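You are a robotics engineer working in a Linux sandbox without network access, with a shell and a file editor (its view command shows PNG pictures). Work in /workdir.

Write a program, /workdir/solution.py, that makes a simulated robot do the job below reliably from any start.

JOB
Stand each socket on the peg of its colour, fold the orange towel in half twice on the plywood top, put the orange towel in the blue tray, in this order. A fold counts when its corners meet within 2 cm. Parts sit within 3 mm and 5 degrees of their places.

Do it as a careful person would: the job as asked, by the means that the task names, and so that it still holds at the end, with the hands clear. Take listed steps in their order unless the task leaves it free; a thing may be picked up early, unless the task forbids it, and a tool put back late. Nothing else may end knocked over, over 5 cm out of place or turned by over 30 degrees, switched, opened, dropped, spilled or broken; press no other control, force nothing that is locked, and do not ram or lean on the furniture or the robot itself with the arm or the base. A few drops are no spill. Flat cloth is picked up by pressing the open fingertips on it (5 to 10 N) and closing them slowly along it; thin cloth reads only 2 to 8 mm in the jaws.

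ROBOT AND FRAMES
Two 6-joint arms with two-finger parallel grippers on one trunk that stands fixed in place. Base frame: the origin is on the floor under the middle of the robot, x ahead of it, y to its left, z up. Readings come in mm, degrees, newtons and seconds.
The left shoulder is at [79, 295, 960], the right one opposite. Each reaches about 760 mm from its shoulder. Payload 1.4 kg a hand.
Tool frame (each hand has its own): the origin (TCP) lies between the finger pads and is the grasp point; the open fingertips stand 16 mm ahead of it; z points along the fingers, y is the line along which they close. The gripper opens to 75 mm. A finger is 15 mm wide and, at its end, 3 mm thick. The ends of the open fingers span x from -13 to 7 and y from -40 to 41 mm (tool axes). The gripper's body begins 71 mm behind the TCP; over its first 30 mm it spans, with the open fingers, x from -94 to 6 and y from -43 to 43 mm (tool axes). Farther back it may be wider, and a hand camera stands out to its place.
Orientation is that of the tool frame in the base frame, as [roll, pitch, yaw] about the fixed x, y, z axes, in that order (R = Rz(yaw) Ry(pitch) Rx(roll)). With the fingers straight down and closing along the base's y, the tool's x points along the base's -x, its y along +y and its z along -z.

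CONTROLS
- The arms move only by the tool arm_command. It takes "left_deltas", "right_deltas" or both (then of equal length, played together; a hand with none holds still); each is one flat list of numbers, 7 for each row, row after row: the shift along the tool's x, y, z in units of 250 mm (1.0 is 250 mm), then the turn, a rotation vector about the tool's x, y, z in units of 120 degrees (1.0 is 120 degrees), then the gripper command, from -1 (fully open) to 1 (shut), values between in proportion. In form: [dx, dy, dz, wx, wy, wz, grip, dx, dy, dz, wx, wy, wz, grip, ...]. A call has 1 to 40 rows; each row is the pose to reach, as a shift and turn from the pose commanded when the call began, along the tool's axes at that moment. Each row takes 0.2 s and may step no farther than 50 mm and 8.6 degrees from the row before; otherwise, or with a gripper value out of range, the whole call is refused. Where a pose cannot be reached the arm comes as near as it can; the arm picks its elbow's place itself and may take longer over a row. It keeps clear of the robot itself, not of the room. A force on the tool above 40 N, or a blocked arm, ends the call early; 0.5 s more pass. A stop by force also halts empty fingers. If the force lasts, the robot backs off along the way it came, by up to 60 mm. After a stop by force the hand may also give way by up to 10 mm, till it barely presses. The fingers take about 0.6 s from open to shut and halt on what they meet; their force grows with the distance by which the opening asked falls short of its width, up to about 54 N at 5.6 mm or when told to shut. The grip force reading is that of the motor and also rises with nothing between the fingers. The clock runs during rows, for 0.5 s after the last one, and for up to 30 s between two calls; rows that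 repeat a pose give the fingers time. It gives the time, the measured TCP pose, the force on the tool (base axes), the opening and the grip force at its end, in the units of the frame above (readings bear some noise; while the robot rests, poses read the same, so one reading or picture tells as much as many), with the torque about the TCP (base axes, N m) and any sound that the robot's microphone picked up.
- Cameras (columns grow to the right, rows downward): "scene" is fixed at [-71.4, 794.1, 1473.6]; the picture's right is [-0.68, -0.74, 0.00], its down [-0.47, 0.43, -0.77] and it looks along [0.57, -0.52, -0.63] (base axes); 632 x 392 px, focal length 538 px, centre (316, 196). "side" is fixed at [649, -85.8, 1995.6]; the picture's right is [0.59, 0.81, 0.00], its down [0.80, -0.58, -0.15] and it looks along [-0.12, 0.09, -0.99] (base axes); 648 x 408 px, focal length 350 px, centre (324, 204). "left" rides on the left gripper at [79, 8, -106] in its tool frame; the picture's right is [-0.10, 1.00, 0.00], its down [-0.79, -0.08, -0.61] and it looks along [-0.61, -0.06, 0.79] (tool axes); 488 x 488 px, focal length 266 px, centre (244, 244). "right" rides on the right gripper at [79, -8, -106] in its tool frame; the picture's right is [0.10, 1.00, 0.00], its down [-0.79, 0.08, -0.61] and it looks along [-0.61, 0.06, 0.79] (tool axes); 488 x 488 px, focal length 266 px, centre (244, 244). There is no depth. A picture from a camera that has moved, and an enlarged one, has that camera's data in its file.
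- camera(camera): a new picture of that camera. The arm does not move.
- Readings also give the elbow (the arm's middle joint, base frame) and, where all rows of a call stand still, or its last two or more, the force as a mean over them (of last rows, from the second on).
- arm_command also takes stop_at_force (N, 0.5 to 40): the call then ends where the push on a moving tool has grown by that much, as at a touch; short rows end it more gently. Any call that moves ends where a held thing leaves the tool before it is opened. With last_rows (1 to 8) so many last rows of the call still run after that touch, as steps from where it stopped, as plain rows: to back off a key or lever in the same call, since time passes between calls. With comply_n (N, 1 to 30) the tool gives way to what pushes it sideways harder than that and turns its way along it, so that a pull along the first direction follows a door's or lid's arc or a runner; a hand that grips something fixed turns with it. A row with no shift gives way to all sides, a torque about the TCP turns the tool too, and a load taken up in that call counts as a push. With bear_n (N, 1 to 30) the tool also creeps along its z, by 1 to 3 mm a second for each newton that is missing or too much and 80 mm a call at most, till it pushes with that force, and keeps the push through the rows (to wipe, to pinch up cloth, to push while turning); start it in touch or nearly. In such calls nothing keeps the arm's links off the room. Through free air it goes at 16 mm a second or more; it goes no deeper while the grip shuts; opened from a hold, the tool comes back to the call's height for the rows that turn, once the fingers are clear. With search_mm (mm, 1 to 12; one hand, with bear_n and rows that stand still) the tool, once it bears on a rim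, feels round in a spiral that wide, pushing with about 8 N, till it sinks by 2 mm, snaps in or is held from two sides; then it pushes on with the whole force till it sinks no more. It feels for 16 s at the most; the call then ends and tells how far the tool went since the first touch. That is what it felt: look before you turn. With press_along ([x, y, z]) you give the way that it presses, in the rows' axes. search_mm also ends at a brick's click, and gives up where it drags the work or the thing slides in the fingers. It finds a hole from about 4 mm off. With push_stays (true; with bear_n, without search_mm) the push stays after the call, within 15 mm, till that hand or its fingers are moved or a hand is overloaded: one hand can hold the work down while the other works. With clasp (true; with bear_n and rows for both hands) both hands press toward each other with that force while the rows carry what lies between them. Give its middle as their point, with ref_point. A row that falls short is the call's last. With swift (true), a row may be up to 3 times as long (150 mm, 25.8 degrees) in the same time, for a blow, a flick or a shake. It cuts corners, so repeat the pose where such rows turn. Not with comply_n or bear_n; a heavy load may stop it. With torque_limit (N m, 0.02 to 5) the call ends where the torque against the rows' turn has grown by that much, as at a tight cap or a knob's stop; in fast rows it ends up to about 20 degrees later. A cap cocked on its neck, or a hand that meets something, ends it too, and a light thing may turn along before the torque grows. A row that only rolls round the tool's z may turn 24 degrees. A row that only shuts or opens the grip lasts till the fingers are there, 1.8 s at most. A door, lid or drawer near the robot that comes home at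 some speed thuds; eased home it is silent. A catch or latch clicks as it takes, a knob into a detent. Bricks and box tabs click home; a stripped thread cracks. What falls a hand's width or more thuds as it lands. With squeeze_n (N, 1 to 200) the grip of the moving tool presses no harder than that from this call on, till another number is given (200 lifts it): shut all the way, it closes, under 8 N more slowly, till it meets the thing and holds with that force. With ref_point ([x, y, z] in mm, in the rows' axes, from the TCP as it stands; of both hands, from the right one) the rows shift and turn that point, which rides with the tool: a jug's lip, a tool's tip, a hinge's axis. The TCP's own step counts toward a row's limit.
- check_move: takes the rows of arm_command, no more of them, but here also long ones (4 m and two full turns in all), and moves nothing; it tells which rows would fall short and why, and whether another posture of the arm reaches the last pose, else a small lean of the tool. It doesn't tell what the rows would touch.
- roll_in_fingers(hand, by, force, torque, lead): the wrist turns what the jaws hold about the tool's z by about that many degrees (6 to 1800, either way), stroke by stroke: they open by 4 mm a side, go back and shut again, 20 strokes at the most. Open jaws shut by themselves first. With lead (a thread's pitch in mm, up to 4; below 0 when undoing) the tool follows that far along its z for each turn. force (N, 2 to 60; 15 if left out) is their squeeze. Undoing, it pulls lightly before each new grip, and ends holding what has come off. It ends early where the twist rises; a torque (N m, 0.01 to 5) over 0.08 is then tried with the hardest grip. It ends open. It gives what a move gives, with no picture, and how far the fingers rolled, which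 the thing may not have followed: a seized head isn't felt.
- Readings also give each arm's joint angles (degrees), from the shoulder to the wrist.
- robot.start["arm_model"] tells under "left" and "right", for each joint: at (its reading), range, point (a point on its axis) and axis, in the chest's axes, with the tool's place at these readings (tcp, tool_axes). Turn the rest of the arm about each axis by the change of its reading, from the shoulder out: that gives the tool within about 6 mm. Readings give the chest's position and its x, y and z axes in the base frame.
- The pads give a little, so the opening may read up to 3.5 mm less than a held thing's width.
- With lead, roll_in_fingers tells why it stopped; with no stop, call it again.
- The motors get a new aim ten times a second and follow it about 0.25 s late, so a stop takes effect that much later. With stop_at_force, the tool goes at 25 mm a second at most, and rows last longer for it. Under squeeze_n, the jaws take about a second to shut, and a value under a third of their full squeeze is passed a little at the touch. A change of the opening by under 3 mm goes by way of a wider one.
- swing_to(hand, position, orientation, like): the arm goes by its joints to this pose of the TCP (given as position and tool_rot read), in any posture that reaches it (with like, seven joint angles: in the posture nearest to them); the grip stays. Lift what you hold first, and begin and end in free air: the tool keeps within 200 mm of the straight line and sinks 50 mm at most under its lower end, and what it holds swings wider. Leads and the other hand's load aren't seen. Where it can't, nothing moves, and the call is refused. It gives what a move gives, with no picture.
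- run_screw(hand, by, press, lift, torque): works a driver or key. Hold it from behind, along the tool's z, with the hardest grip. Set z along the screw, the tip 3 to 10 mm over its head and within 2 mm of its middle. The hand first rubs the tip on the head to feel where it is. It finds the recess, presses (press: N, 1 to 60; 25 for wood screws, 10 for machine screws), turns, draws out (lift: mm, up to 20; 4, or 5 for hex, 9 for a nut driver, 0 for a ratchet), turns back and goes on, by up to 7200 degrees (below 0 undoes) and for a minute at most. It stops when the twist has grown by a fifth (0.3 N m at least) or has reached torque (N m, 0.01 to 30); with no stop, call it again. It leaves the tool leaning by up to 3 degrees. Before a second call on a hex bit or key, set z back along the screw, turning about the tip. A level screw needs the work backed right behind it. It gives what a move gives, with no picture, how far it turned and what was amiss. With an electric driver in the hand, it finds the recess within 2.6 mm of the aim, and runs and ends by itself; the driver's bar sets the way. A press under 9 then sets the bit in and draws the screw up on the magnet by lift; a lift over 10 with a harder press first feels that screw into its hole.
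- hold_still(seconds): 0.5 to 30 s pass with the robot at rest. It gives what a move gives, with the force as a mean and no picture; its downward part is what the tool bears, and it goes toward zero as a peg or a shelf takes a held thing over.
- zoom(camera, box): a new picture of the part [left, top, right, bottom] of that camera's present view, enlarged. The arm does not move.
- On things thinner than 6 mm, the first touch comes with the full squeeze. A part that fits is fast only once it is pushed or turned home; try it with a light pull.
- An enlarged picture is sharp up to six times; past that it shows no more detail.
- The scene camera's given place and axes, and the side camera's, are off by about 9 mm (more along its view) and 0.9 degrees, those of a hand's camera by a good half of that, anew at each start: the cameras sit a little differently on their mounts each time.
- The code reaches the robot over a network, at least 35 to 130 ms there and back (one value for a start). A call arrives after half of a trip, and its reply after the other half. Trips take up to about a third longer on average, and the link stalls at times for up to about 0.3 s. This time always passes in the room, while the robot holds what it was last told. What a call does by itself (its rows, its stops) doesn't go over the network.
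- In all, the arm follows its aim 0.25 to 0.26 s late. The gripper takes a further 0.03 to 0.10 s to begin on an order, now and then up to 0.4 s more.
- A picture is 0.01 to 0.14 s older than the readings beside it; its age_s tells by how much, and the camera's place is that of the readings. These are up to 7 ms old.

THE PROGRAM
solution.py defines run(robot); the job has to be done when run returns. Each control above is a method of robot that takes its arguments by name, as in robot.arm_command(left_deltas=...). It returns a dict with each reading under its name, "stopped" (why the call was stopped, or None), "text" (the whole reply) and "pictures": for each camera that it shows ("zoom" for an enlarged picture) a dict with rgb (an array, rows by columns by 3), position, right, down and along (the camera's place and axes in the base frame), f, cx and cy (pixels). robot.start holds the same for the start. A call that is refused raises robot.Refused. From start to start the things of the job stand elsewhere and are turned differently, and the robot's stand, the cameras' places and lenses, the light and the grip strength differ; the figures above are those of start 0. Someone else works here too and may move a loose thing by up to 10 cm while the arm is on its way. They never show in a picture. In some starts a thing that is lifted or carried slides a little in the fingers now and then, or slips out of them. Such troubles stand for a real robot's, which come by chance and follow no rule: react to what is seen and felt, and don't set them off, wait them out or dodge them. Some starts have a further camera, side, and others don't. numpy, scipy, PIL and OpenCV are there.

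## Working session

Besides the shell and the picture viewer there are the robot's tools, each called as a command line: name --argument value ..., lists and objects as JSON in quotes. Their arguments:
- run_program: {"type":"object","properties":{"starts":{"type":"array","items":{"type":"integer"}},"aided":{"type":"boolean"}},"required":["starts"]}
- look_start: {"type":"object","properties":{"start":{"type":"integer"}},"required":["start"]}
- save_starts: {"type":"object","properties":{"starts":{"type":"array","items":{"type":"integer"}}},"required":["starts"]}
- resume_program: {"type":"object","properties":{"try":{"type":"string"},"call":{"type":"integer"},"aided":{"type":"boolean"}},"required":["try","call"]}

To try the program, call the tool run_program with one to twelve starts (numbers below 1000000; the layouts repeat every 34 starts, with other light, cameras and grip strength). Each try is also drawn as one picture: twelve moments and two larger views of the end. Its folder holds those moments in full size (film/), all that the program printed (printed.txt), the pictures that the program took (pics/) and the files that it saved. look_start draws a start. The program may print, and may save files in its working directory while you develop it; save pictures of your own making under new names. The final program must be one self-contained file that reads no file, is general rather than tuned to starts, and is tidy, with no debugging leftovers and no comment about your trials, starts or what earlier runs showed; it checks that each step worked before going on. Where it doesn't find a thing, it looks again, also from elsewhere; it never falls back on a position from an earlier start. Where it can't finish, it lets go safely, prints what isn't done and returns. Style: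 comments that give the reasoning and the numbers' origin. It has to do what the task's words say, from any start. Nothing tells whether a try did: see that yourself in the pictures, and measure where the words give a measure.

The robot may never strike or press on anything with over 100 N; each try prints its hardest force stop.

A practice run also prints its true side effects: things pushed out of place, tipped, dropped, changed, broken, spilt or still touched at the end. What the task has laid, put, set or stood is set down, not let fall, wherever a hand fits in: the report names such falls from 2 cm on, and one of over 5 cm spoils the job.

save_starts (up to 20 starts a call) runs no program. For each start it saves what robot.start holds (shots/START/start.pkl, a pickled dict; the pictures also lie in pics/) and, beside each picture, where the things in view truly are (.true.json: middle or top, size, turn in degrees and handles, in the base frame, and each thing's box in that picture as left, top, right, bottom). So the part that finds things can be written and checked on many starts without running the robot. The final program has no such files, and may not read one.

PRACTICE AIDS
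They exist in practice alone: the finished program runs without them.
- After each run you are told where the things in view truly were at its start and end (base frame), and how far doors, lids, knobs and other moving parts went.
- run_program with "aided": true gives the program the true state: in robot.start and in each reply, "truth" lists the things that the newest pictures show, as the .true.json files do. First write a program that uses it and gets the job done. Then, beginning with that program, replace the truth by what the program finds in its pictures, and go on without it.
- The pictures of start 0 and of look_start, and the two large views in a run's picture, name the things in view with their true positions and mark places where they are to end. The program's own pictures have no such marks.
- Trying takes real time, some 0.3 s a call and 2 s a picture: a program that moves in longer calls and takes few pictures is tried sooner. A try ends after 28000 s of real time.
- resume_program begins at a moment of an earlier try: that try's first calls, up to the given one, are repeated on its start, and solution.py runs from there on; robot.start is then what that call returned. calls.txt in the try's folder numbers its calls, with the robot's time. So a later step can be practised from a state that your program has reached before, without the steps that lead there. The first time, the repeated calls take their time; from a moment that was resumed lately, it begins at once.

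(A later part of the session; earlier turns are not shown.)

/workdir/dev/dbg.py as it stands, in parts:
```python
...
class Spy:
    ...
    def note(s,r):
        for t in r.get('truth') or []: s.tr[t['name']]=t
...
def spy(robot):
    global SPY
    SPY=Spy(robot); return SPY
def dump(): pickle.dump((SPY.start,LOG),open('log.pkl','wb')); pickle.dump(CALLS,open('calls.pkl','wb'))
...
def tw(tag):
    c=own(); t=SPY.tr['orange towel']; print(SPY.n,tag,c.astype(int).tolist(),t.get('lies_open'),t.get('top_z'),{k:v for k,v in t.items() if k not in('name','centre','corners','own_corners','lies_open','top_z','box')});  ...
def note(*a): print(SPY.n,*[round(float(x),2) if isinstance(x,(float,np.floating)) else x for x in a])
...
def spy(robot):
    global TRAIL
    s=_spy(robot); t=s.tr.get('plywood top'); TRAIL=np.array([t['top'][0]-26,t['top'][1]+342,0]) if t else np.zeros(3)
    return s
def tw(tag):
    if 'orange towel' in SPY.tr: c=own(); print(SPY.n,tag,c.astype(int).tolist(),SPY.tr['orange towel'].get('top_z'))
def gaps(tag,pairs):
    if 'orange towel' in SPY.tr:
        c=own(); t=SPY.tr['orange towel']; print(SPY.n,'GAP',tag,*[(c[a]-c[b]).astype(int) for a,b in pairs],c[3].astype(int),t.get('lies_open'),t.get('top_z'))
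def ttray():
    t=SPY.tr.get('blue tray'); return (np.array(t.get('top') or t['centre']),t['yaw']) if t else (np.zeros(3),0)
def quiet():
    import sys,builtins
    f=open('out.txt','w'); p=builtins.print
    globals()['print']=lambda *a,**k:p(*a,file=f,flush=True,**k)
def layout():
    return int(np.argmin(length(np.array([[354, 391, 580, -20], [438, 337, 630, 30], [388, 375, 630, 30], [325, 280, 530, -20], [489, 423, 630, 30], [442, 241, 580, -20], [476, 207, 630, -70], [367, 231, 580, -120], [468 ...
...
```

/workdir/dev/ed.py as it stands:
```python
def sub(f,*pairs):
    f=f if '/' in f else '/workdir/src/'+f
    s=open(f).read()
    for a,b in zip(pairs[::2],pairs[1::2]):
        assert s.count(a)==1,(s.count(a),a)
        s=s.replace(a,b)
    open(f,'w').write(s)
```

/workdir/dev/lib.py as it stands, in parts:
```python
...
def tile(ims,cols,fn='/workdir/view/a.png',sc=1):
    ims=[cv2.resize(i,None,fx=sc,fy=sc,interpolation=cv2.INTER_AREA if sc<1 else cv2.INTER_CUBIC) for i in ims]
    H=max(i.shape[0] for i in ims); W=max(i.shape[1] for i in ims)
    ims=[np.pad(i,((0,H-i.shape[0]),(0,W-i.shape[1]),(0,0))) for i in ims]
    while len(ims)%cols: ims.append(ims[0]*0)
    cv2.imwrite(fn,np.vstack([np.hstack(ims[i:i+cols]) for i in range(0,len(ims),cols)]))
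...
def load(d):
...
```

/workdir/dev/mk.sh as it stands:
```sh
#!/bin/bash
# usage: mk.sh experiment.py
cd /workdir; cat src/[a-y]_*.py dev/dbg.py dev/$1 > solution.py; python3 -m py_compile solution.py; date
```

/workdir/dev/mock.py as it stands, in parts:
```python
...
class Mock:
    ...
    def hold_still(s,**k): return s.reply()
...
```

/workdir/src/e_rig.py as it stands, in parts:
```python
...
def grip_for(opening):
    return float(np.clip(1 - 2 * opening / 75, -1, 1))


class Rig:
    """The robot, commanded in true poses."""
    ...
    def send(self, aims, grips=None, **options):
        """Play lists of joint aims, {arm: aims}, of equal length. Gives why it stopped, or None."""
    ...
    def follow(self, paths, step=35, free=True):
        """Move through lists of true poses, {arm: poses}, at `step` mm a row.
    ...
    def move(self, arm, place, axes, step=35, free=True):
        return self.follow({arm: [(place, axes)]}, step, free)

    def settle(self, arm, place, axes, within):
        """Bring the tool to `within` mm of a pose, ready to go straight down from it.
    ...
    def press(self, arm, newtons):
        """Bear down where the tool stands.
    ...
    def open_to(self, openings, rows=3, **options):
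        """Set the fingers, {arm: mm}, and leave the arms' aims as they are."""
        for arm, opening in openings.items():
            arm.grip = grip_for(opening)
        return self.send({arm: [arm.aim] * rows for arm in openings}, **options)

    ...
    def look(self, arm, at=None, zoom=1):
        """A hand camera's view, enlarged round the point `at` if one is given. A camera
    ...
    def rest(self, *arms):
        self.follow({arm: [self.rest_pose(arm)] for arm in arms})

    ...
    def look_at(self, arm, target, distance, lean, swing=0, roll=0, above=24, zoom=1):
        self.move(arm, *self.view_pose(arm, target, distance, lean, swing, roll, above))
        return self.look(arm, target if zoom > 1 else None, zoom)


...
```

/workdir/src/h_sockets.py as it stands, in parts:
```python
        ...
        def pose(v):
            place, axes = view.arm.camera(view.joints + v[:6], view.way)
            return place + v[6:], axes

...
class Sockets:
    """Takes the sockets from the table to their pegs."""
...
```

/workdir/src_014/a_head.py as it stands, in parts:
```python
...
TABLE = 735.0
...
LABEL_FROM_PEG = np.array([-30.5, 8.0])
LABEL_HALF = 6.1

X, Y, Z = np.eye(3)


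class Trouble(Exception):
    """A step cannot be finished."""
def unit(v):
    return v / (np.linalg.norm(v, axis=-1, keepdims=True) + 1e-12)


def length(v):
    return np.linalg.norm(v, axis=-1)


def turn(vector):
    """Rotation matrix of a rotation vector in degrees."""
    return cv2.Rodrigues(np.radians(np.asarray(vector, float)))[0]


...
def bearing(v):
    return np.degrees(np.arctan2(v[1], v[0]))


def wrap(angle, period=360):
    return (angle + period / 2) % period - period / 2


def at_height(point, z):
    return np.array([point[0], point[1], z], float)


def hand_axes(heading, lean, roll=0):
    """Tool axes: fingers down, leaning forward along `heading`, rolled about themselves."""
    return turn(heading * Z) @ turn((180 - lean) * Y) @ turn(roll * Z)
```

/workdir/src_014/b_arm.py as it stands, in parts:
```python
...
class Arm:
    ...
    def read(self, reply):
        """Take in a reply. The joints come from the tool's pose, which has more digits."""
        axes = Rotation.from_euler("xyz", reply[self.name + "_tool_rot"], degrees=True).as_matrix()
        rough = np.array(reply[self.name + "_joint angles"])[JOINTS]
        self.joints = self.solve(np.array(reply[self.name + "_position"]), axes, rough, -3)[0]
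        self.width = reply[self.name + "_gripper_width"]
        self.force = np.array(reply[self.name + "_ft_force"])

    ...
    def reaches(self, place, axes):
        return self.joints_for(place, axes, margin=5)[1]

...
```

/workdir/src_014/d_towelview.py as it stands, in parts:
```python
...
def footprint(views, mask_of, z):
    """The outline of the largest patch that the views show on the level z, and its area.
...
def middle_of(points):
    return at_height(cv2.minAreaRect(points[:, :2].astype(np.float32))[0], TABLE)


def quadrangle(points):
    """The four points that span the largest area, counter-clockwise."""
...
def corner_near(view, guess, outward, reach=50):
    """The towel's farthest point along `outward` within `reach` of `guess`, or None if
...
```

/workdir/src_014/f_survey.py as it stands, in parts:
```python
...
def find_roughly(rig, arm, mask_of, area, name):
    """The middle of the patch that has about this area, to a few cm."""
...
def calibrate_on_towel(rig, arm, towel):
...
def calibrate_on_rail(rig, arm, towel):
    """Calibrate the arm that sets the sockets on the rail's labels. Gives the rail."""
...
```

View /workdir/view/a.png

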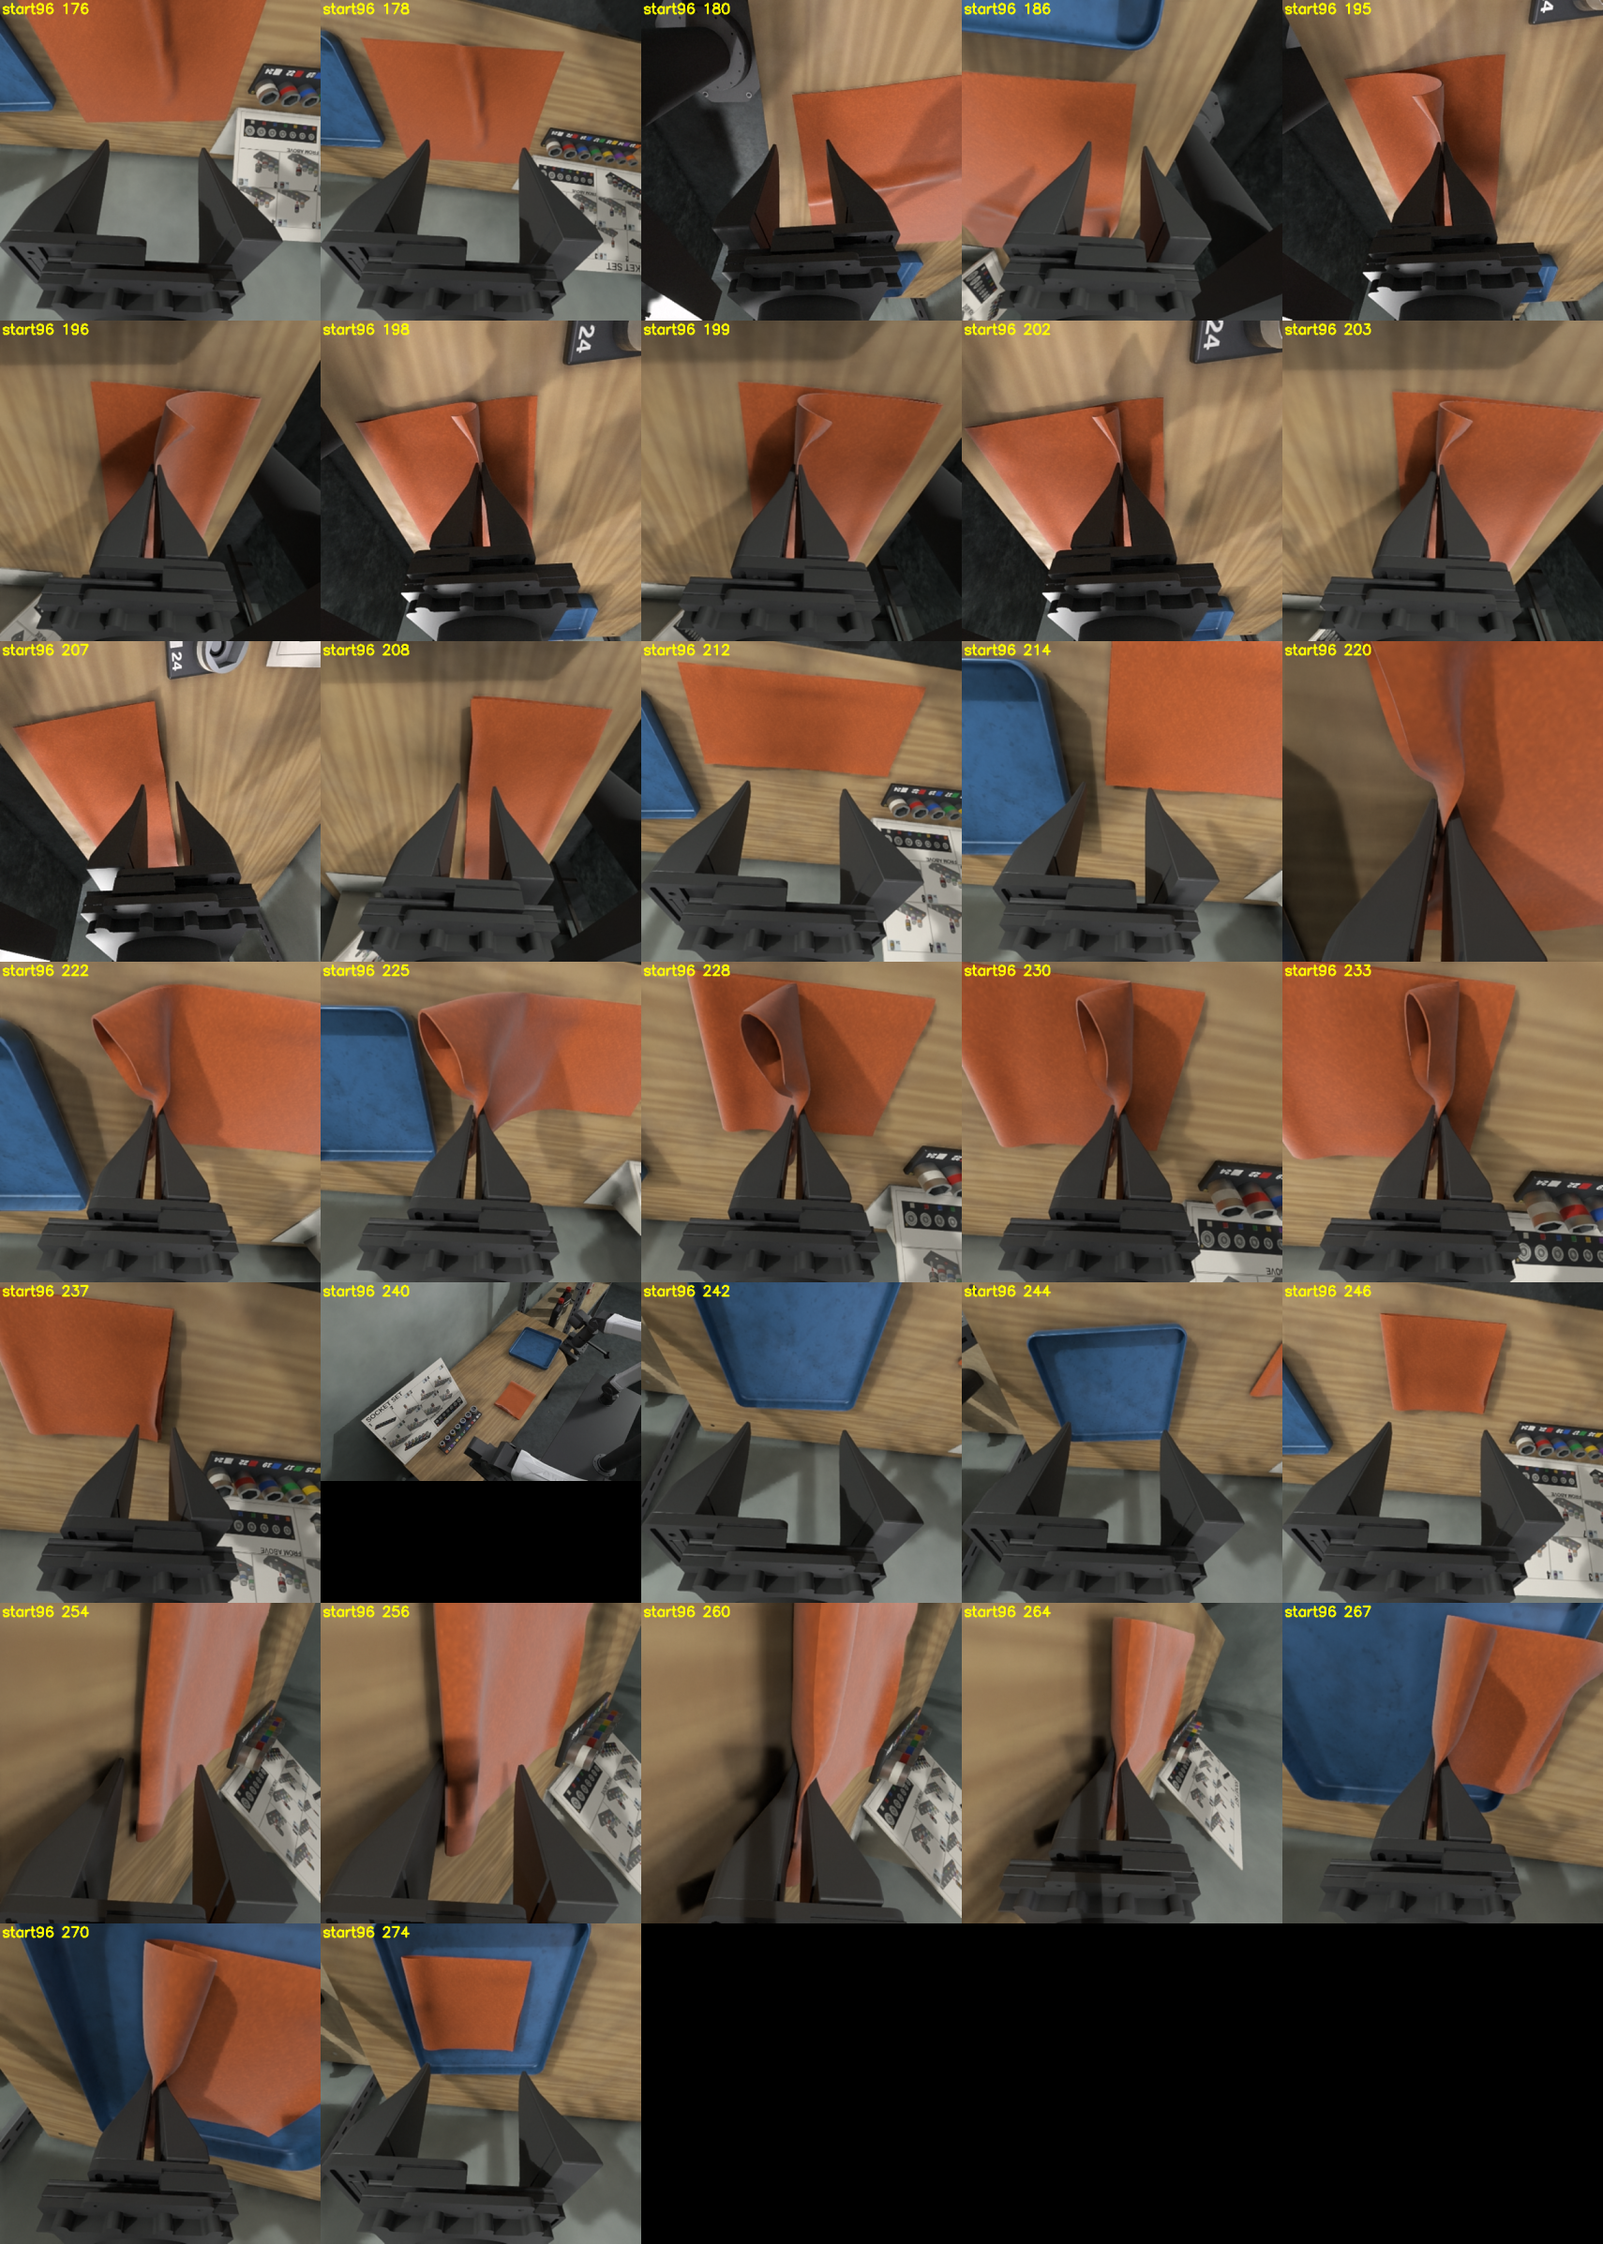

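```bash
cd /workdir && cat > dev/w1.py <<'E'
import glob,pickle,numpy as np
for d in sorted(glob.glob('runs/01[0-5]*')):
    try: start,L=pickle.load(open(d+'/log.pkl','rb'))
    except Exception as e: continue
    t0={t['name']:t for t in start.get('truth',[])}
    out=[]
    last={}
    for l in L:
        for k,t in l['truth'].items():
            p=np.array(t.get('centre') or t.get('top'))
            if k in last and np.linalg.norm(p-last[k])>15:
                if 'socket' in k and abs(p[2]-766)<3: pass
                elif 'socket' in k and p[2]>768: pass
                elif 'towel' in k and l['n']>170: pass
                else: out.append((l['n'],k,(p-last[k]).round().tolist()))
            last[k]=p
    print(d[5:],len(L),out[:3])
E
python3 dev/w1.py | cut -c1-200
```

```text
010_start11 68 []
010_start13 59 [(78, 'purple banded socket', [34.0, 0.0, -36.0]), (159, 'red banded socket', [47.0, -24.0, -27.0])]
010_start17 56 []
010_start6 55 []
010_start9 62 []
011_start11 0 []
011_start13 0 []
011_start6 0 []
012_start34 82 []
012_start36 81 []
012_start39 80 []
012_start40 78 [(45, 'purple banded socket', [41.0, 39.0, 0.0]), (49, 'purple banded socket', [16.0, 15.0, 0.0])]
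012_start43 89 [(37, 'orange banded socket', [11.0, 44.0, -9.0]), (111, 'green banded socket', [-10.0, 27.0, -7.0])]
012_start45 79 [(53, 'purple banded socket', [38.0, -41.0, 0.0])]
012_start46 79 []
012_start47 80 [(30, 'red banded socket', [42.0, -27.0, 0.0])]
012_start53 78 []
012_start59 75 []
012_start64 15 []
012_start65 84 []
013_start34 56 [(65, 'orange towel', [-102.0, 6.0, 13.0]), (109, 'orange towel', [5.0, -39.0, 31.0]), (112, 'orange towel', [0.0, 66.0, -24.0])]
013_start36 57 [(67, 'orange towel', [-101.0, 5.0, 13.0]), (110, 'orange towel', [4.0, -48.0, 35.0]), (113, 'orange towel', [2.0, 62.0, -29.0])]
013_start39 53 [(63, 'orange towel', [-100.0, 3.0, 13.0]), (107, 'orange towel', [1.0, -45.0, 35.0]), (110, 'orange towel', [1.0, 55.0, -28.0])]
013_start40 54 [(62, 'orange towel', [-104.0, 3.0, 13.0]), (74, 'orange towel', [19.0, 6.0, -1.0]), (101, 'orange towel', [0.0, -17.0, 1.0])]
013_start43 52 [(64, 'orange towel', [-102.0, 7.0, 13.0]), (109, 'orange towel', [-5.0, -50.0, 34.0]), (112, 'orange towel', [1.0, 64.0, -28.0])]
013_start45 54 [(62, 'orange towel', [-55.0, 3.0, 11.0]), (105, 'orange towel', [2.0, -44.0, 36.0]), (108, 'orange towel', [-1.0, 53.0, -29.0])]
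013_start46 55 [(62, 'orange towel', [-104.0, 4.0, 12.0]), (101, 'orange towel', [6.0, -16.0, 1.0]), (106, 'orange towel', [13.0, -45.0, 31.0])]
013_start47 54 [(63, 'orange towel', [-103.0, 3.0, 11.0]), (106, 'orange towel', [13.0, -14.0, 23.0]), (109, 'orange towel', [4.0, 30.0, -17.0])]
013_start53 58 [(67, 'orange towel', [-54.0, 5.0, 11.0]), (111, 'orange towel', [5.0, -43.0, 34.0]), (114, 'orange towel', [1.0, 49.0, -28.0])]
013_start59 56 [(66, 'orange towel', [-49.0, 5.0, 12.0]), (111, 'orange towel', [11.0, -48.0, 34.0]), (114, 'orange towel', [1.0, 67.0, -27.0])]
013_start64 54 [(62, 'orange towel', [-100.0, 5.0, 12.0]), (106, 'orange towel', [6.0, -45.0, 31.0]), (109, 'orange towel', [2.0, 57.0, -27.0])]
013_start65 55 [(64, 'orange towel', [-104.0, 5.0, 13.0]), (107, 'orange towel', [4.0, -45.0, 35.0]), (110, 'orange towel', [-2.0, 55.0, -27.0])]
014_start43 96 [(104, 'blue banded socket', [-3.0, 123.0, -6.0]), (163, 'blue banded socket', [-20.0, 0.0, 6.0])]
014_start69 111 [(40, 'orange banded socket', [2.0, 34.0, -9.0]), (182, 'orange banded socket', [-5.0, -21.0, 9.0])]
014_start71 83 []
014_start72 200 [(52, 'purple banded socket', [-52.0, 95.0, -9.0]), (52, 'white banded socket', [34.0, -97.0, -3.0]), (187, 'purple banded socket', [25.0, 0.0, 9.0])]
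014_start75 91 [(85, 'green banded socket', [-1.0, -55.0, 0.0])]
014_start76 98 [(50, 'yellow banded socket', [8.0, -38.0, -8.0]), (50, 'white banded socket', [-8.0, 235.0, -3.0])]
014_start78 81 []
014_start82 100 [(50, 'green banded socket', [-47.0, 12.0, -7.0]), (50, 'white banded socket', [35.0, -27.0, -3.0]), (149, 'green banded socket', [10.0, -15.0, 7.0])]
014_start83 97 []
014_start84 91 [(43, 'blue banded socket', [-9.0, 44.0, -6.0])]
014_start85 98 [(128, 'white banded socket', [34.0, -42.0, -3.0]), (157, 'white banded socket', [-19.0, 6.0, 0.0])]
014_start86 80 []
015_start72 83 []
015_start87 84 [(35, 'orange banded socket', [73.0, 2.0, 0.0])]
015_start88 88 []
015_start89 92 [(40, 'orange banded socket', [24.0, 106.0, 0.0])]
015_start90 86 []
015_start91 93 []
015_start92 82 []
015_start93 86 []
015_start94 86 [(85, 'green banded socket', [18.0, -84.0, 0.0])]
015_start95 85 [(31, 'orange banded socket', [-43.0, -55.0, 0.0])]
015_start96 80 []
015_start97 256 [(39, 'orange banded socket', [76.0, -4.0, 0.0]), (496, 'orange banded socket', [-70.0, 5.0, -41.0]), (557, 'orange banded socket', [-42.0, -16.0, 0.0])]
```

```bash
cd /workdir && grep -H "^  \[" runs/015*/out.txt | cut -c6-200 | head -40; grep -A3 "pinch right" runs/015_start95/out.txt | cut -c1-150 | tail -12; sed -n '/towel/,/far/p' runs/015_start93/out.txt | head -12
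```

```text
015_start72/out.txt:  [187 row 12 (right hand): the held thing left the tool]
015_start88/out.txt:  [123 row 10 (left hand): the held thing left the tool]
015_start88/out.txt:  [237 row 1 (left hand): the arm was blocked (arm near the other arm)]
015_start88/out.txt:  [238 row 2 (left hand): the arm was blocked (arm near the other arm)]
015_start88/out.txt:  [300 row 9 (right hand): the held thing left the tool]
015_start89/out.txt:  [37 row 16 (left hand): the held thing left the tool]
015_start90/out.txt:  [116 row 9 (left hand): the held thing left the tool]
015_start90/out.txt:  [261 row 8 (right hand): the force on the tool passed its limit at 40 N (the readings are from after the stop)]
015_start91/out.txt:  [228 row 5 (left hand): the arm was blocked (arm near the other arm)]
015_start91/out.txt:  [231 row 8 (left hand): the arm was blocked (arm near the other arm)]
015_start91/out.txt:  [297 row 2 (right hand): the force on the tool passed its limit at 40 N (the readings are from after the stop)]
015_start92/out.txt:  [250 row 10 (right hand): the force on the tool passed its limit at 40 N (the readings are from after the stop)]
015_start97/out.txt:  [36 row 15 (left hand): the held thing left the tool]
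201   far right 2.6 [-25.6   1.    0. ]
203   far left 2.3 [ 1.1 -0.3  0. ]
--
225   pinch right 4.2 [-1.  -5.6  2.9]
228   w 2.1
229 raised [[546, 113, 745], [541, -235, 787], [551, -260, 736], [550, 112, 736]] 787.0
231   w 2.1
--
264   pinch right 1.8 [-6.5  1.6 -0.4]
265 GAP pinched [-2 -2  9] [-26 -85   2] [  51 -253    2] [545  86 736] 0.34 771.0
270 GAP rim [-1 -3  9] [ -7 -90   3] [  92 -192   14] [ 522 -205  736] 0.31 806.0
271   w 1.8
178 towel [371. 314. 372. 317.] 117290
184   touch [-2.  -0.2  3.6] -0.34 [ 1.2 -0.7  7.5]
185   pinch left 2.2 [1.3 0.5 3.5]
192   touch [-12.7  -6.6  34.4] 3.64 [ 0.9  0.2 -2.6]
193   pinch right 0.0 [-12.4  -6.5  35.8]
200   touch [-17.2  -9.7  23.4] 3.96 [ 0.9  0.8 -0.6]
201   pinch right 0.0 [-17.5  -9.5  23.6]
209   touch [-13.   -5.8  32.1] 3.24 [ 0.6  1.8 -1. ]
210   pinch right 0.0 [-14.9  -7.6  32.7]
216   far left 2.2 None
235 towel [328. 227. 369. 179.] 74022
237   corner [ 1.2 -1.8  0. ]
```

```bash
cd /workdir && python3 - <<'E'
import pickle,numpy as np
np.set_printoptions(precision=1,suppress=True,linewidth=200)
C=pickle.load(open('runs/015_start93/calls.pkl','rb'))
start=pickle.load(open('shots/0/start.pkl','rb'))
print(start['arm_model']['right']['range'])
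for n,k,kw,r in C:
    if 179<=n<=192 and k=='arm_command':
        print(n,list(kw),r['left_position'],r['right_position'],r['right_joint angles'],r['left_joint angles'],np.reshape(list(kw.values())[-1],(-1,7))[-1,:3]*250)
    if n==187: print(r['text'][:900])
for s in (87,90,96,94):
    C=pickle.load(open(f'runs/015_start{s}/calls.pkl','rb'))
    for n,k,kw,r in C:
        if k=='arm_command' and 0<r['left_gripper_width']<5 and 0<r['right_gripper_width']<5:
            print(s,r['left_position'],r['right_position'],r['right_joint angles'],r['left_joint angles']); break
E
```

```text
[[-148.0, 173.0], [-88.0, 118.0], [0.0, 0.0], [2.0, 175.0], [-88.0, 88.0], [2.0, 178.0], [-118.0, 118.0]]
179 ['left_deltas', 'right_deltas'] [273.0, 183.2, 825.4] [308.6, -137.6, 828.7] [40.9, 16.3, 0.0, 122.3, 37.9, 90.7, -60.1] [37.3, 14.3, 0.0, 126.9, 42.4, 91.4, -46.7] [  18.9 -194.3  189.6]
181 ['left_deltas'] [276.9, 134.0, 774.5] [308.4, -137.7, 828.6] [40.9, 16.3, 0.0, 122.3, 37.9, 90.7, -60.1] [44.1, 27.8, 0.0, 122.0, 33.4, 91.2, -39.7] [-55.   -2.2  48.9]
182 ['left_deltas'] [278.8, 131.5, 772.7] [308.4, -137.8, 828.5] [40.9, 16.3, 0.0, 122.3, 37.9, 90.7, -60.1] [44.1, 28.4, 0.0, 121.5, 33.0, 91.2, -39.5] [ 4.8 -1.1  3.5]
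183 ['left_deltas'] [276.8, 133.5, 754.0] [308.3, -137.9, 828.4] [40.9, 16.3, 0.0, 122.3, 37.9, 90.7, -60.1] [44.3, 31.9, 0.0, 122.0, 30.0, 91.3, -40.0] [-0.1  0.  23.2]
184 ['left_deltas'] [275.8, 133.0, 753.9] [308.3, -138.0, 828.4] [40.9, 16.3, 0.0, 122.4, 37.9, 90.7, -60.1] [44.4, 31.8, 0.0, 122.0, 30.1, 91.2, -40.0] [ 2.6 -7.9  2.5]
185 ['left_deltas'] [278.9, 133.6, 753.8] [308.1, -138.3, 827.9] [40.9, 16.3, 0.0, 122.4, 37.9, 90.7, -60.1] [44.3, 31.9, 0.0, 122.0, 29.7, 91.8, -40.3] [0. 0. 0.]
187 ['right_deltas'] [278.9, 133.6, 753.8] [304.9, -119.4, 779.4] [43.9, 25.2, 0.0, 123.6, 27.5, 90.8, -57.0] [44.3, 31.9, 0.0, 122.0, 29.7, 91.8, -40.3] [-19.7   3.8  50.2]
t: 245.1
left_position: [278.9, 133.6, 753.8]
left_tool_rot: [-179.1, -3.9, 95.3]
left_ft_force: [1.2, -0.4, 7.9]
left_torque: [-0.05, -0.03, -0.03]
left_gripper_width: 2.2
left_grip_force: 56.4
left_joint angles: [44.3, 31.9, 0.0, 122.0, 29.7, 91.8, -40.3]
left_elbow: [174.0, 189.0, 1183.9]
right_position: [304.9, -119.4, 779.4]
right_tool_rot: [-176.5, 1.3, -79.1]
right_ft_force: [-0.9, -1.7, 2.3]
right_torque: [0.02, 0.06, 0.04]
right_gripper_width: 41.9
right_grip_force: 0.2
right_joint angles: [43.9, 25.2, 0.0, 123.6, 27.5, 90.8, -57.0]
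right_elbow: [155.8, -208.1, 1199.0]
right joints allow a turn about the tool's z of: [180.0, -60.0]
chest position: [-0.2, 0.2, 960.2]
chest axes: [[1.0, 0.0, 0.0001], [0.0, 1.0, 0.0], [-0.0001, 0.0, 1.0]]
188 ['right_deltas'] [278.9, 133.5, 753.8] [309.2, -114.5, 779.0] [43.7, 25.4, 0.0, 123.3, 26.6, 90.4, -57.6] [44.3, 31.9, 0.0, 122.0, 29.7, 91.8, -40.3] [-0.7  0.1  2.7]
189 ['right_deltas'] [278.9, 133.6, 753.8] [307.4, -116.0, 777.7] [43.8, 25.4, 0.0, 123.8, 26.2, 90.5, -57.5] [44.3, 31.9, 0.0, 122.0, 29.7, 91.8, -40.3] [2.1 3.5 1.5]
190 ['right_deltas'] [278.9, 133.6, 753.8] [308.8, -115.6, 780.3] [43.7, 25.2, 0.0, 123.2, 27.1, 90.4, -57.4] [44.3, 31.9, 0.0, 122.0, 29.7, 91.8, -40.3] [1.2 1.9 0.7]
191 ['right_deltas'] [278.9, 133.6, 753.8] [307.5, -116.6, 779.2] [43.7, 25.3, 0.0, 123.4, 27.0, 90.4, -57.3] [44.3, 31.9, 0.0, 122.0, 29.7, 91.8, -40.3] [ 2.2  5.1 25.3]
192 ['right_deltas'] [278.9, 133.6, 753.8] [293.6, -125.3, 787.4] [43.4, 23.8, 0.0, 123.3, 32.2, 88.7, -57.4] [44.3, 31.9, 0.0, 122.0, 29.7, 91.8, -40.3] [ -0.1   7.9 -17. ]
87 [266.9, 76.1, 750.1] [309.1, -181.7, 749.4] [32.8, 27.2, 0.0, 130.5, 22.1, 88.1, -68.0] [50.9, 35.0, 0.0, 116.2, 29.0, 88.9, -31.5]
90 [316.7, 17.1, 751.3] [356.7, -236.3, 750.2] [19.7, 30.1, 0.0, 125.0, 24.7, 89.1, -77.0] [51.2, 44.8, 0.0, 96.6, 35.4, 90.1, -30.7]
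96 [366.5, -18.9, 749.4] [405.2, -284.3, 749.4] [8.7, 33.8, 0.0, 118.1, 25.5, 87.5, -87.2] [48.5, 60.6, 0.0, 66.4, 54.0, 87.6, -35.1]
94 [371.4, 9.8, 752.8] [401.4, -215.6, 751.2] [21.2, 37.7, 0.0, 110.9, 31.8, 90.7, -77.5] [46.3, 56.7, 0.0, 73.7, 51.0, 89.6, -35.9]
```

```bash
cd /workdir && cp -r src src_015 && cat > src/g_cloth.py <<'E'
# ---------------------------------------------------------------- handling cloth

TIP = np.array([4, 0, 16.])             # between the fingers' ends, in the tool's frame


def tip_pose(arm, tip, axes):
    """The pose with the fingertips at `tip`, leaning outward as far as the reach demands."""
    hinge = np.cross(unit(at_height(tip - arm.base, 0)), Z)
    for lean in range(0, 45, 3):
        leaning = turn(lean * hinge) @ axes
        if arm.reaches(tip - leaning @ TIP, leaning):
            return tip - leaning @ TIP, leaning
    return tip - axes @ TIP, axes


def tip_of(arm):
    place, axes = arm.pose()
    return place + axes @ TIP


def touch_down(rig, arm, tip, axes, opening):
    """Bring the open fingertips straight down to `tip`. Tells whether they got there, for
    an arm stops short without a word where it would come too near the other one."""
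    place, axes = tip_pose(arm, tip, axes)
    arm.grip = grip_for(opening)
    rig.move(arm, place + 24 * Z, axes, 25)
    rig.settle(arm, place + 22 * Z, axes, 2.5)
    rig.move(arm, place - Z, axes, 6, False)
    note('  at', arm.pose()[0] - place)  #D
    return length(arm.pose()[0] - place) < 12


def pinch(rig, arm, tip, axes, opening, newtons):
    """Press the open fingertips down round `tip` and shut them slowly, raising a pleat.
    Gives the thickness of what they hold."""
    if not touch_down(rig, arm, at_height(tip, TABLE), axes, opening):
        return 0
    for _ in range(4):                  # a pleat that gives way ends the call and the push with it
        rig.press(arm, newtons)
        note('  touch', tip_of(arm) - at_height(tip, TABLE), arm.pose()[1][2, 1] * 57, arm.force)  #D
        openings = [*np.arange(arm.width - 3.2, 0, -3.2), 0, 0]
        if not rig.send({arm: [arm.aim] * len(openings)}, grips=[grip_for(mm) for mm in openings]):
            break
    note('  pinch', arm.name, arm.width, tip_of(arm) - at_height(tip, TABLE))  #D
    return arm.width


def scoop(rig, arm, edge, inward, tilt):
    """Slide one finger under a folded edge, which bulges, and shut the other onto it.

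    That takes all layers flat, where a pleat would shift them. Gives their thickness.
    """
    along = np.cross(inward, Z)
    axes, opening = turn(tilt * along) @ hand_axes(bearing(along), 0), 40
    tip = at_height(edge - 12 * inward, TABLE) + (opening / 2 + 2) * axes[:, 1]
    arm.grip = grip_for(opening)
    rig.move(arm, *tip_pose(arm, tip + 70 * Z, axes))
    if not touch_down(rig, arm, tip, axes, opening):
        return 0
    rig.press(arm, 2)                   # to feel the table; a finger that went on pressing would jam
    place, axes = arm.pose()
    note('scoop0', tilt, tip_of(arm) - tip, arm.force)  #D
    rig.follow({arm: [(place + VAR['gap'] * Z + reach * inward, axes) for reach in (0, VAR['slide'])]}, 5, False)
    note('scoop1', tip_of(arm) - tip, arm.force); rig.look(arm, tip_of(arm), 1.5)  #D
    openings = np.linspace(opening, 0, 9)[[*range(1, 9), 8, 8]]
    rig.send({arm: [arm.aim] * len(openings)}, grips=[grip_for(mm) for mm in openings])
    rig.open_to({arm: 0}, 2)
    note('  pinch', arm.name, arm.width, tip_of(arm) - tip); rig.look(arm, tip_of(arm), 1.5)  #D
    return arm.width


E
cat > src/i_towel.py <<'E'
# ---------------------------------------------------------------- folding the towel

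LAYER = 1.0             # mm that a layer of the towel reads in the jaws; a pleat has two


class Towel:
    """Folds the towel away from the robot, then to the left, and draws it into the tray."""

    def __init__(self, rig, middle):
        self.rig, self.middle = rig, middle
        self.sides = self.whole = None  # near, right, far and left side: as last seen, and unfolded

    def outline_of(self, guess, mask_of, z, offsets):
        """Look straight along the table at a thing, and again if it was not in the middle."""
        rig, arm = self.rig, self.rig.right
        arm.grip = grip_for(75)
        for _ in range(3):
            views = [rig.look_at(arm, guess + offset * X, 340 + abs(offset), 0, -bearing(guess - arm.base), above=22)
                     for offset in offsets]
            outline = footprint(views, mask_of, z)[0]
            if outline is None or length(middle_of(outline) - guess) < 35:
                break
            guess = middle_of(outline)
        return outline

    def survey(self, offsets=(0,)):
        """The towel's corners: near left, near right, far right, far left."""
        outline = self.outline_of(self.middle, cloth_mask, TABLE + 2, offsets)
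        if outline is None:
            guess = find_roughly(self.rig, self.rig.right, cloth_mask, TOWEL_AREA / 4, "towel")
            outline = self.outline_of(guess, cloth_mask, TABLE + 2, offsets)
        if outline is None:
            raise Trouble("the towel is out of the hand camera's sight")
        self.middle, corners = middle_of(outline), quadrangle(outline)
        corners = np.roll(corners, -np.argmax(corners @ (Y - X)), 0)
        self.sides = length(corners - np.roll(corners, -1, 0))
        note('towel', self.sides.round())  #D
        return corners

    def confirm(self, shares, slack):
        """Check that the sides have shrunk to these shares of the whole towel's."""
        for offsets in (0,), (40,), (-40,):
            corners = self.survey(offsets)
            if (abs(self.sides - np.tile(shares, 2) * self.whole) < np.tile(slack, 2)).all():
                return corners
        raise Trouble("the towel's corners do not meet")

    def glide(self, hands, forward, way, step):
        """Move fingertips, {arm: (spot, axes)}, through (mm forward of the spot, mm high)."""
        return self.rig.follow({arm: [tip_pose(arm, at_height(spot + ahead * forward, TABLE + height), axes)
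                                      for ahead, height in way] for arm, (spot, axes) in hands.items()}, step)

    def carry(self, hands, forward, way, step):
        """Glide with the cloth. A pleat that settles in the jaws stops a call, so then go on."""
        for _ in range(3):
            stopped = self.glide(hands, forward, way, step)
            if min(arm.width for arm in hands) < LAYER / 2:
                raise Trouble("the towel has slipped from the fingers")
            if not stopped:
                return
            done = min((tip_of(arm) - spot) @ forward for arm, (spot, _) in hands.items())
            way = [point for point in way[:-1] if point[0] > done] + [way[-1]]
        raise Trouble(stopped)

    def release(self, arm, opening):
        self.rig.open_to({arm: opening}, 4)
        self.glide({arm: (tip_of(arm), arm.pose()[1])}, X, [(0, 85)], 15)

    def fold_over(self, hands, corners, forward, pile):
        """Lay the held edge on the opposite one, which lies `pile` mm thick.

        Each hand aims by the corner under it as its own camera shows it, so its errors
        cancel. The pleat is opened short of the edge, and the rear finger unrolls it.
        """
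        across = np.cross(Z, forward)
        for way, step in ([(-135, 125), (-50, 60 + pile)], 15), ([(-12, 28 + pile)], 12):
            self.carry(hands, forward, way, step)
            for arm, (spot, axes) in hands.items():
                outward = unit(forward + np.sign((corners[arm] - spot) @ across) * across)
                seen = corner_near(self.rig.look(arm), corners[arm], outward, 60)
                note('  far', arm.name, arm.width, None if seen is None else seen - corners[arm])  #D
                if seen is not None:
                    hands[arm], corners[arm] = (spot + seen - corners[arm], axes), seen
        self.carry(hands, forward, [(0, 8 + pile)], 8)
        note('  laid', *[tip_of(arm) - at_height(h[0], TABLE) for arm, h in hands.items()]); tw('laid')  #D
        self.rig.open_to({arm: 26 for arm in hands}, 2)
        self.glide(hands, forward, [(50, VAR['low2'] if pile else VAR['low1'])], 10)
        self.glide(hands, forward, [(55, 40), (30, 100)], 20)
        [self.rig.look(arm) for arm in hands]  #D

    def take_near_edge(self, arm, guess, ahead, axes):
        """Pinch the near edge, one finger on the wood. Gives the corner as this hand's
        camera places it, and the pinch's distance from it along the edge.

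        A pleat leaves a crease, so it is made away from the corner where the arms have room.
        """
        outward = arm.side * np.cross(Z, ahead)
        for inset, newtons in (VAR['in1'], 6), (30, 8), (20, 10):
            corner = corner_near(self.rig.look(arm), guess, unit(outward - ahead))
            if corner is not None:
                tip = corner + (42 / 2 - 5) * ahead - inset * outward
                if pinch(self.rig, arm, tip, axes, 42, newtons) > 1.95 * LAYER:
                    return corner, inset
                self.release(arm, 42)
                guess = corner
            self.glide({arm: (guess - 10 * outward, axes)}, ahead, [(10, 110)], 25)
        raise Trouble(f"the {arm.name} hand gets no hold of the towel")

    def first_fold(self):
        rig = self.rig
        corners = self.survey((70, -70))
        self.whole = self.sides
        ahead = unit(corners[2] + corners[3] - corners[0] - corners[1])

        def facing_in(arm, heading):    # leaning apart, to give the wrists room
            return hand_axes(heading - 90 * arm.side, VAR['lean1'])
        hands, far_corners = {}, {}
        for arm, corner in zip(rig.arms, corners):
            arm.grip = grip_for(42)
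            hands[arm] = corner - 25 * arm.side * np.cross(Z, ahead), facing_in(arm, bearing(ahead))
        self.glide(hands, ahead, [(15, 75)], 35)
        # Drawing the towel in smooths it, squares it to the table and brings it within reach.
        far = np.array([max(corners[:, 0].min() + 175, 470), self.middle[1] + 10, TABLE + 1])
        for arm, guess in zip(rig.arms, corners):
            corner, inset = self.take_near_edge(arm, guess, ahead, hands[arm][1])
            far_corners[arm] = far + corner - guess + arm.side * (self.whole[0] / 2 + 1) * Y
            hands[arm] = far_corners[arm] - [42 - 5, (inset - 2) * arm.side, 0], facing_in(arm, 0)
        self.carry({arm: (tip_of(arm), facing_in(arm, bearing(ahead))) for arm in rig.arms}, ahead, [(0, 20)], 10)
        self.carry(hands, X, [(-204, 135)], 15)
        self.fold_over(hands, far_corners, X, 0)
        rig.rest(rig.left)
        self.middle = at_height(sum(far_corners.values()) / 2 - self.whole[1] / 4 * X, TABLE)
        gaps('fold1', ((0, 3), (1, 2)))  #D
        return self.confirm((1, .5), (35, 16))

    def take_right_edge(self, corners):
        """Pinch both layers of the right edge. Gives the far corner, and ways ahead and left.

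        A finger on the cloth would drag the top layer alone. So the hand is tilted until
        it bears on the outer finger, which then pushes both edges up against the inner one.
        """
        rig, arm = self.rig, self.rig.right
        for tilt in VAR['tilt2']:
            left = unit(corners[0] + corners[3] - corners[1] - corners[2])
            ahead = np.cross(left, Z)
            axes, arm.grip = hand_axes(bearing(ahead), 0), grip_for(50)
            self.glide({arm: (corners[2] + 10 * left, axes)}, ahead, [(10, 85)], 35)
            corner = corner_near(rig.look(arm), at_height(corners[2], TABLE + 5), unit(ahead - left))
            note('  corner', None if corner is None else corner - corners[2])  #D
            if corner is not None:
                tip = corner + (50 / 2 - 6) * left - VAR['in2'] * ahead
                if pinch(rig, arm, tip, turn(tilt * ahead) @ axes, 50, VAR['n2']) > 3.5 * LAYER:
                    rig.look(arm, tip_of(arm), 2)  #D
                    hand = {arm: (tip_of(arm), axes)}
                    self.glide(hand, left, [(0, 20), (15, 35)], 10)
                    rig.look(arm); note('  w', arm.width); tw('raised')  #D
                    if arm.width > 3.5 * LAYER:
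                        return hand, corner, left
                    self.glide(hand, left, [(-10, 6)], 8)
                rig.look(arm, tip_of(arm), 2)  #D
                self.release(arm, 55)
                gaps('missed', ((0, 3), (1, 2)))  #D
            corners = self.survey()
        raise Trouble("the hand gets no hold of both layers")

    def second_fold(self, corners):
        arm = self.rig.right
        hand, corner, left = self.take_right_edge(corners)
        (spot, axes), ahead = hand[arm], np.cross(left, Z)
        self.carry(hand, left, [(VAR['lift'], 140)], 15)
        note('  w', arm.width); tw('lifted')  #D
        target = corner + (306 + VAR['lift']) * left
        hand = {arm: (target + ((spot - corner) @ ahead - 1) * ahead - 41 * left, axes)}
        targets = {arm: target}
        self.fold_over(hand, targets, left, 5)
        self.middle = at_height(targets[arm] - self.whole[1] / 4 * ahead - self.whole[0] / 4 * left, TABLE)
        gaps('fold2', ((0, 3), (1, 3), (2, 3)))  #D
        pat(self, targets[arm], ahead, left)  #D
        return self.confirm((.5, .5), (20, 30))

    def find_tray(self):
        """The tray's middle, its axes (x across, y toward the robot's left) and half sizes."""
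        guess = find_roughly(self.rig, self.rig.right, tray_mask, TRAY_AREA, "tray")
        outline = self.outline_of(guess, tray_mask, TABLE + TRAY_RIM, (50, -50))
        if outline is None:
            raise Trouble("the tray is out of the hand camera's sight")
        centre, _, yaw = cv2.minAreaRect(outline[:, :2].astype(np.float32))
        axes = turn(wrap(yaw, 90) * Z)
        note('tray', at_height(centre, TABLE) - ttray()[0], np.ptp(outline @ axes, axis=0), wrap(yaw - ttray()[1], 90))  #D
        return at_height(centre, TABLE), axes, np.ptp(outline @ axes, axis=0)[:2] / 2

    def take_folded_edge(self, corners, tray):
        """Grip all layers at the second fold. Gives the hand's axes relative to the towel."""
        rig, arm = self.rig, self.rig.right
        for attempt in range(4):
            edge, ahead = (corners[1] + corners[2]) / 2, unit(corners[2] - corners[1])
            left = np.cross(Z, ahead)
            if attempt < 2 and outside(tray, edge) > 40:
                body = edge + np.array([a * ahead - b * left for a in (-20, 40, 100) for b in (90, 150)])
                note('room', outside(tray, body).min())  #D
                thickness = scoop(rig, arm, edge, left, VAR['tilt3'] if outside(tray, body).min() > 0 else 40)
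                hold = turn(VAR['tilt4'] * X) @ hand_axes(0, 0)
            else:
                thickness = pinch(rig, arm, edge + 7 * left, hand_axes(bearing(ahead) + 90, 0), 55, 7)
                hold = hand_axes(90, 0)
            if thickness > 2.5 * LAYER:
                return ahead, hold
            self.release(arm, 45)
            corners = self.survey()
        raise Trouble("the hand gets no hold of the folded towel")

    def to_tray(self, corners):
        rig, arm = self.rig, self.rig.right
        rig.rest(arm)
        tray = self.find_tray()
        for _ in range(3):
            ahead, hold = self.take_folded_edge(self.survey(), tray)
            spot, (centre, frame, _) = tip_of(arm), tray
            gaps('pinched', ((0, 3), (1, 3), (2, 3)))  #D
            self.carry({arm: (spot, turn(bearing(ahead) * Z) @ hold)}, np.cross(ahead, Z), [(0, 30), (15, 60)], 15)
            hand, inlet = {arm: (centre, frame @ hold)}, -frame[:, 1]
            self.carry(hand, inlet, [(np.clip((spot - centre) @ inlet + 60, -170, -50), 60), (-40, 60)], 15)
            rig.look(arm); gaps('rim', ((0, 3), (1, 3), (2, 3)))  #D
            self.carry(hand, inlet, [(45, 45), (76, 18)], 12)
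            note('  w', arm.width); rig.look(arm)  #D
            rig.open_to({arm: 30}, 2)
            self.glide(hand, inlet, [(92, 30), (100, 100)], 15)
            self.middle = centre
            tray = self.find_tray()
            corners = self.survey()
            gaps('end', ((0, 3), (1, 3), (2, 3))); note('inside', outside(tray, corners))  #D
            if outside(tray, corners).max() < -5:
                return self.confirm((.5, .5), (20, 30))
        raise Trouble("the towel does not lie wholly in the tray")


def outside(tray, points):
    """How far points lie outside the tray's rim; below zero inside it."""
    centre, axes, half = tray
    return (abs((points - centre) @ axes)[..., :2] - half).max(-1)


E
cat > dev/e14.py <<'E'
STARTS=[98,99,100,101,102,103,104,105,106,107,108,109]
P4=((0,3),(1,3),(2,3))
def pat(t,corner,ahead,left):
    if not VAR['pat']: return
    rig,arm=t.rig,t.rig.right; a,b,secs=VAR['pat']
    tip=at_height(corner-a*ahead-b*left,TABLE+4); axes=hand_axes(bearing(ahead),0); arm.grip=grip_for(8)
    t.glide({arm:(tip,axes)},left,[(0,70)],30)
    touch_down(rig,arm,tip,axes,8); rig.press(arm,5); arm.read(rig.robot.hold_still(seconds=secs)); rig.look(arm,tip,2)
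    t.glide({arm:(tip_of(arm),axes)},left,[(0,70)],12); gaps('pat',P4)
def run(robot):
    global VAR
    rig=Rig(spy(robot)); quiet()
    k=[s%34 for s in STARTS].index(layout())
    VAR=dict(in1=(45,55)[k%2],lean1=10,low1=(8,5)[k//6],low2=(13,9)[k//3%2],tilt2=[(3.3,2,4,1),(2.3,3.5,1,4)][k//2%2],n2=(7,12)[k%2],in2=(75,90)[k//6],lift=25,
      pat=[None,(8,8,.5),(8,22,.5)][k%3],gap=(1,2.5)[k//2%2],slide=34,tilt3=(58,48)[k%2],tilt4=(30,0)[k//3%2]); print(k,VAR)
    try:
        rig.rest(*rig.arms)
        towel=find_roughly(rig,rig.left,cloth_mask,TOWEL_AREA,'towel')
        rail=calibrate_on_rail(rig,rig.left,towel)
        try: Sockets(rig,rig.left,rail).run()
        except Exception:
            import traceback; print(traceback.format_exc())
        rig.rest(rig.left)
        towel=find_roughly(rig,rig.right,cloth_mask,TOWEL_AREA,'towel')
        calibrate_on_towel(rig,rig.right,towel)
        t=Towel(rig,towel); t.to_tray(t.second_fold(t.first_fold()))
    except Exception:
        import traceback; print(traceback.format_exc())
    finally: dump()
E
python3 - <<'E'
import sys; sys.path.insert(0,'dev')
from ed import sub
sub('a_head.py',"LABEL_HALF = 6.1\n","LABEL_HALF = 6.1\nTOWEL_AREA = 370 * 320\nTRAY_AREA = 270 * 260\nTRAY_RIM = 30\n")
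E
bash dev/mk.sh e14.py && python3 dev/mock.py 30 | grep -v "hover\|seat\|down\|held" | cut -c1-200 | tail -60
```

```text
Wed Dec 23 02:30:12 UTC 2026
274 swinging 1.36
276 swinging 1.36
278 swinging 1.36
281 GAP fold1 [-314  -38    0] [-315  -38    0] [714 117 736] 0.99 749.0
283 towel [366. 158. 366. 160.]
285 swinging 1.21
287 swinging 1.21
289 swinging 1.21
290   corner [-0.7 -1.3  3. ]
293   at [ 0.  0. -1.]
294   touch [-0.1 -0.  -1.2] 3.27 [0 0 0]
295   pinch right 4.8 [-0.1 -0.  -1.2]
298   w 4.8
299 raised [[400, 79, 736], [445, -288, 736], [760, -250, 736], [714, 117, 736]] 749.0
300   w 4.8
301 lifted [[400, 79, 736], [445, -288, 736], [760, -250, 736], [714, 117, 736]] 749.0
303 swinging 1.31
305 swinging 1.31
307 swinging 1.31
308   far right 4.8 [-3.1 34.8  0. ]
310 swinging 1.87
312 swinging 1.87
314 swinging 1.87
315   far right 4.8 [-1.9  1.1  0. ]
316   laid [-0. -0. 13.]
317 laid [[400, 79, 736], [445, -288, 736], [760, -250, 736], [714, 117, 736]] 749.0
321 swinging 2.19
323 swinging 2.19
325 swinging 2.19
327 GAP fold2 [-314  -38    0] [-269 -405    0] [  46 -367    0] [714 117 736] 0.99 749.0
329 towel [182. 158. 178. 158.]
333 swinging 1.2
335 swinging 1.2
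337 swinging 1.2
342 swinging 1.34
344 swinging 1.34
346 swinging 1.34
349 tray [ 0.3  0.2 -4. ] [264.4 263.8   0. ] -0.01
351 towel [180. 158. 180. 158.]
351 room 139.79
355   at [ 0. -0. -1.]
356 scoop0 58 [-0.  -0.  -1.1] [0 0 0]
357 scoop1 [-0.  34.  -0.1] [0 0 0]
360   pinch right 7.5 [-0.  34.  -0.1]
362 GAP pinched [-314  -38    0] [-269 -405    0] [  46 -367    0] [714 117 736] 0.99 749.0
367 GAP rim [-314  -38    0] [-269 -405    0] [  46 -367    0] [714 117 736] 0.99 749.0
370   w 7.5
381 tray [ 0.5  0.  -4. ] [264.4 263.5   0. ] -0.01
383 swinging 1.35
385 swinging 1.35
387 swinging 1.35
388 towel [182. 156. 180. 156.]
389 GAP end [-314  -38    0] [-269 -405    0] [  46 -367    0] [714 117 736] 0.99 749.0
389 inside [-25.5 -35.2 -27.6 -36.3]
391 swinging 1.34
393 swinging 1.34
395 swinging 1.34
396 towel [182. 158. 178. 156.]

sim 391.20000000000005 calls 158 pics 138 real 38.40760898590088
```

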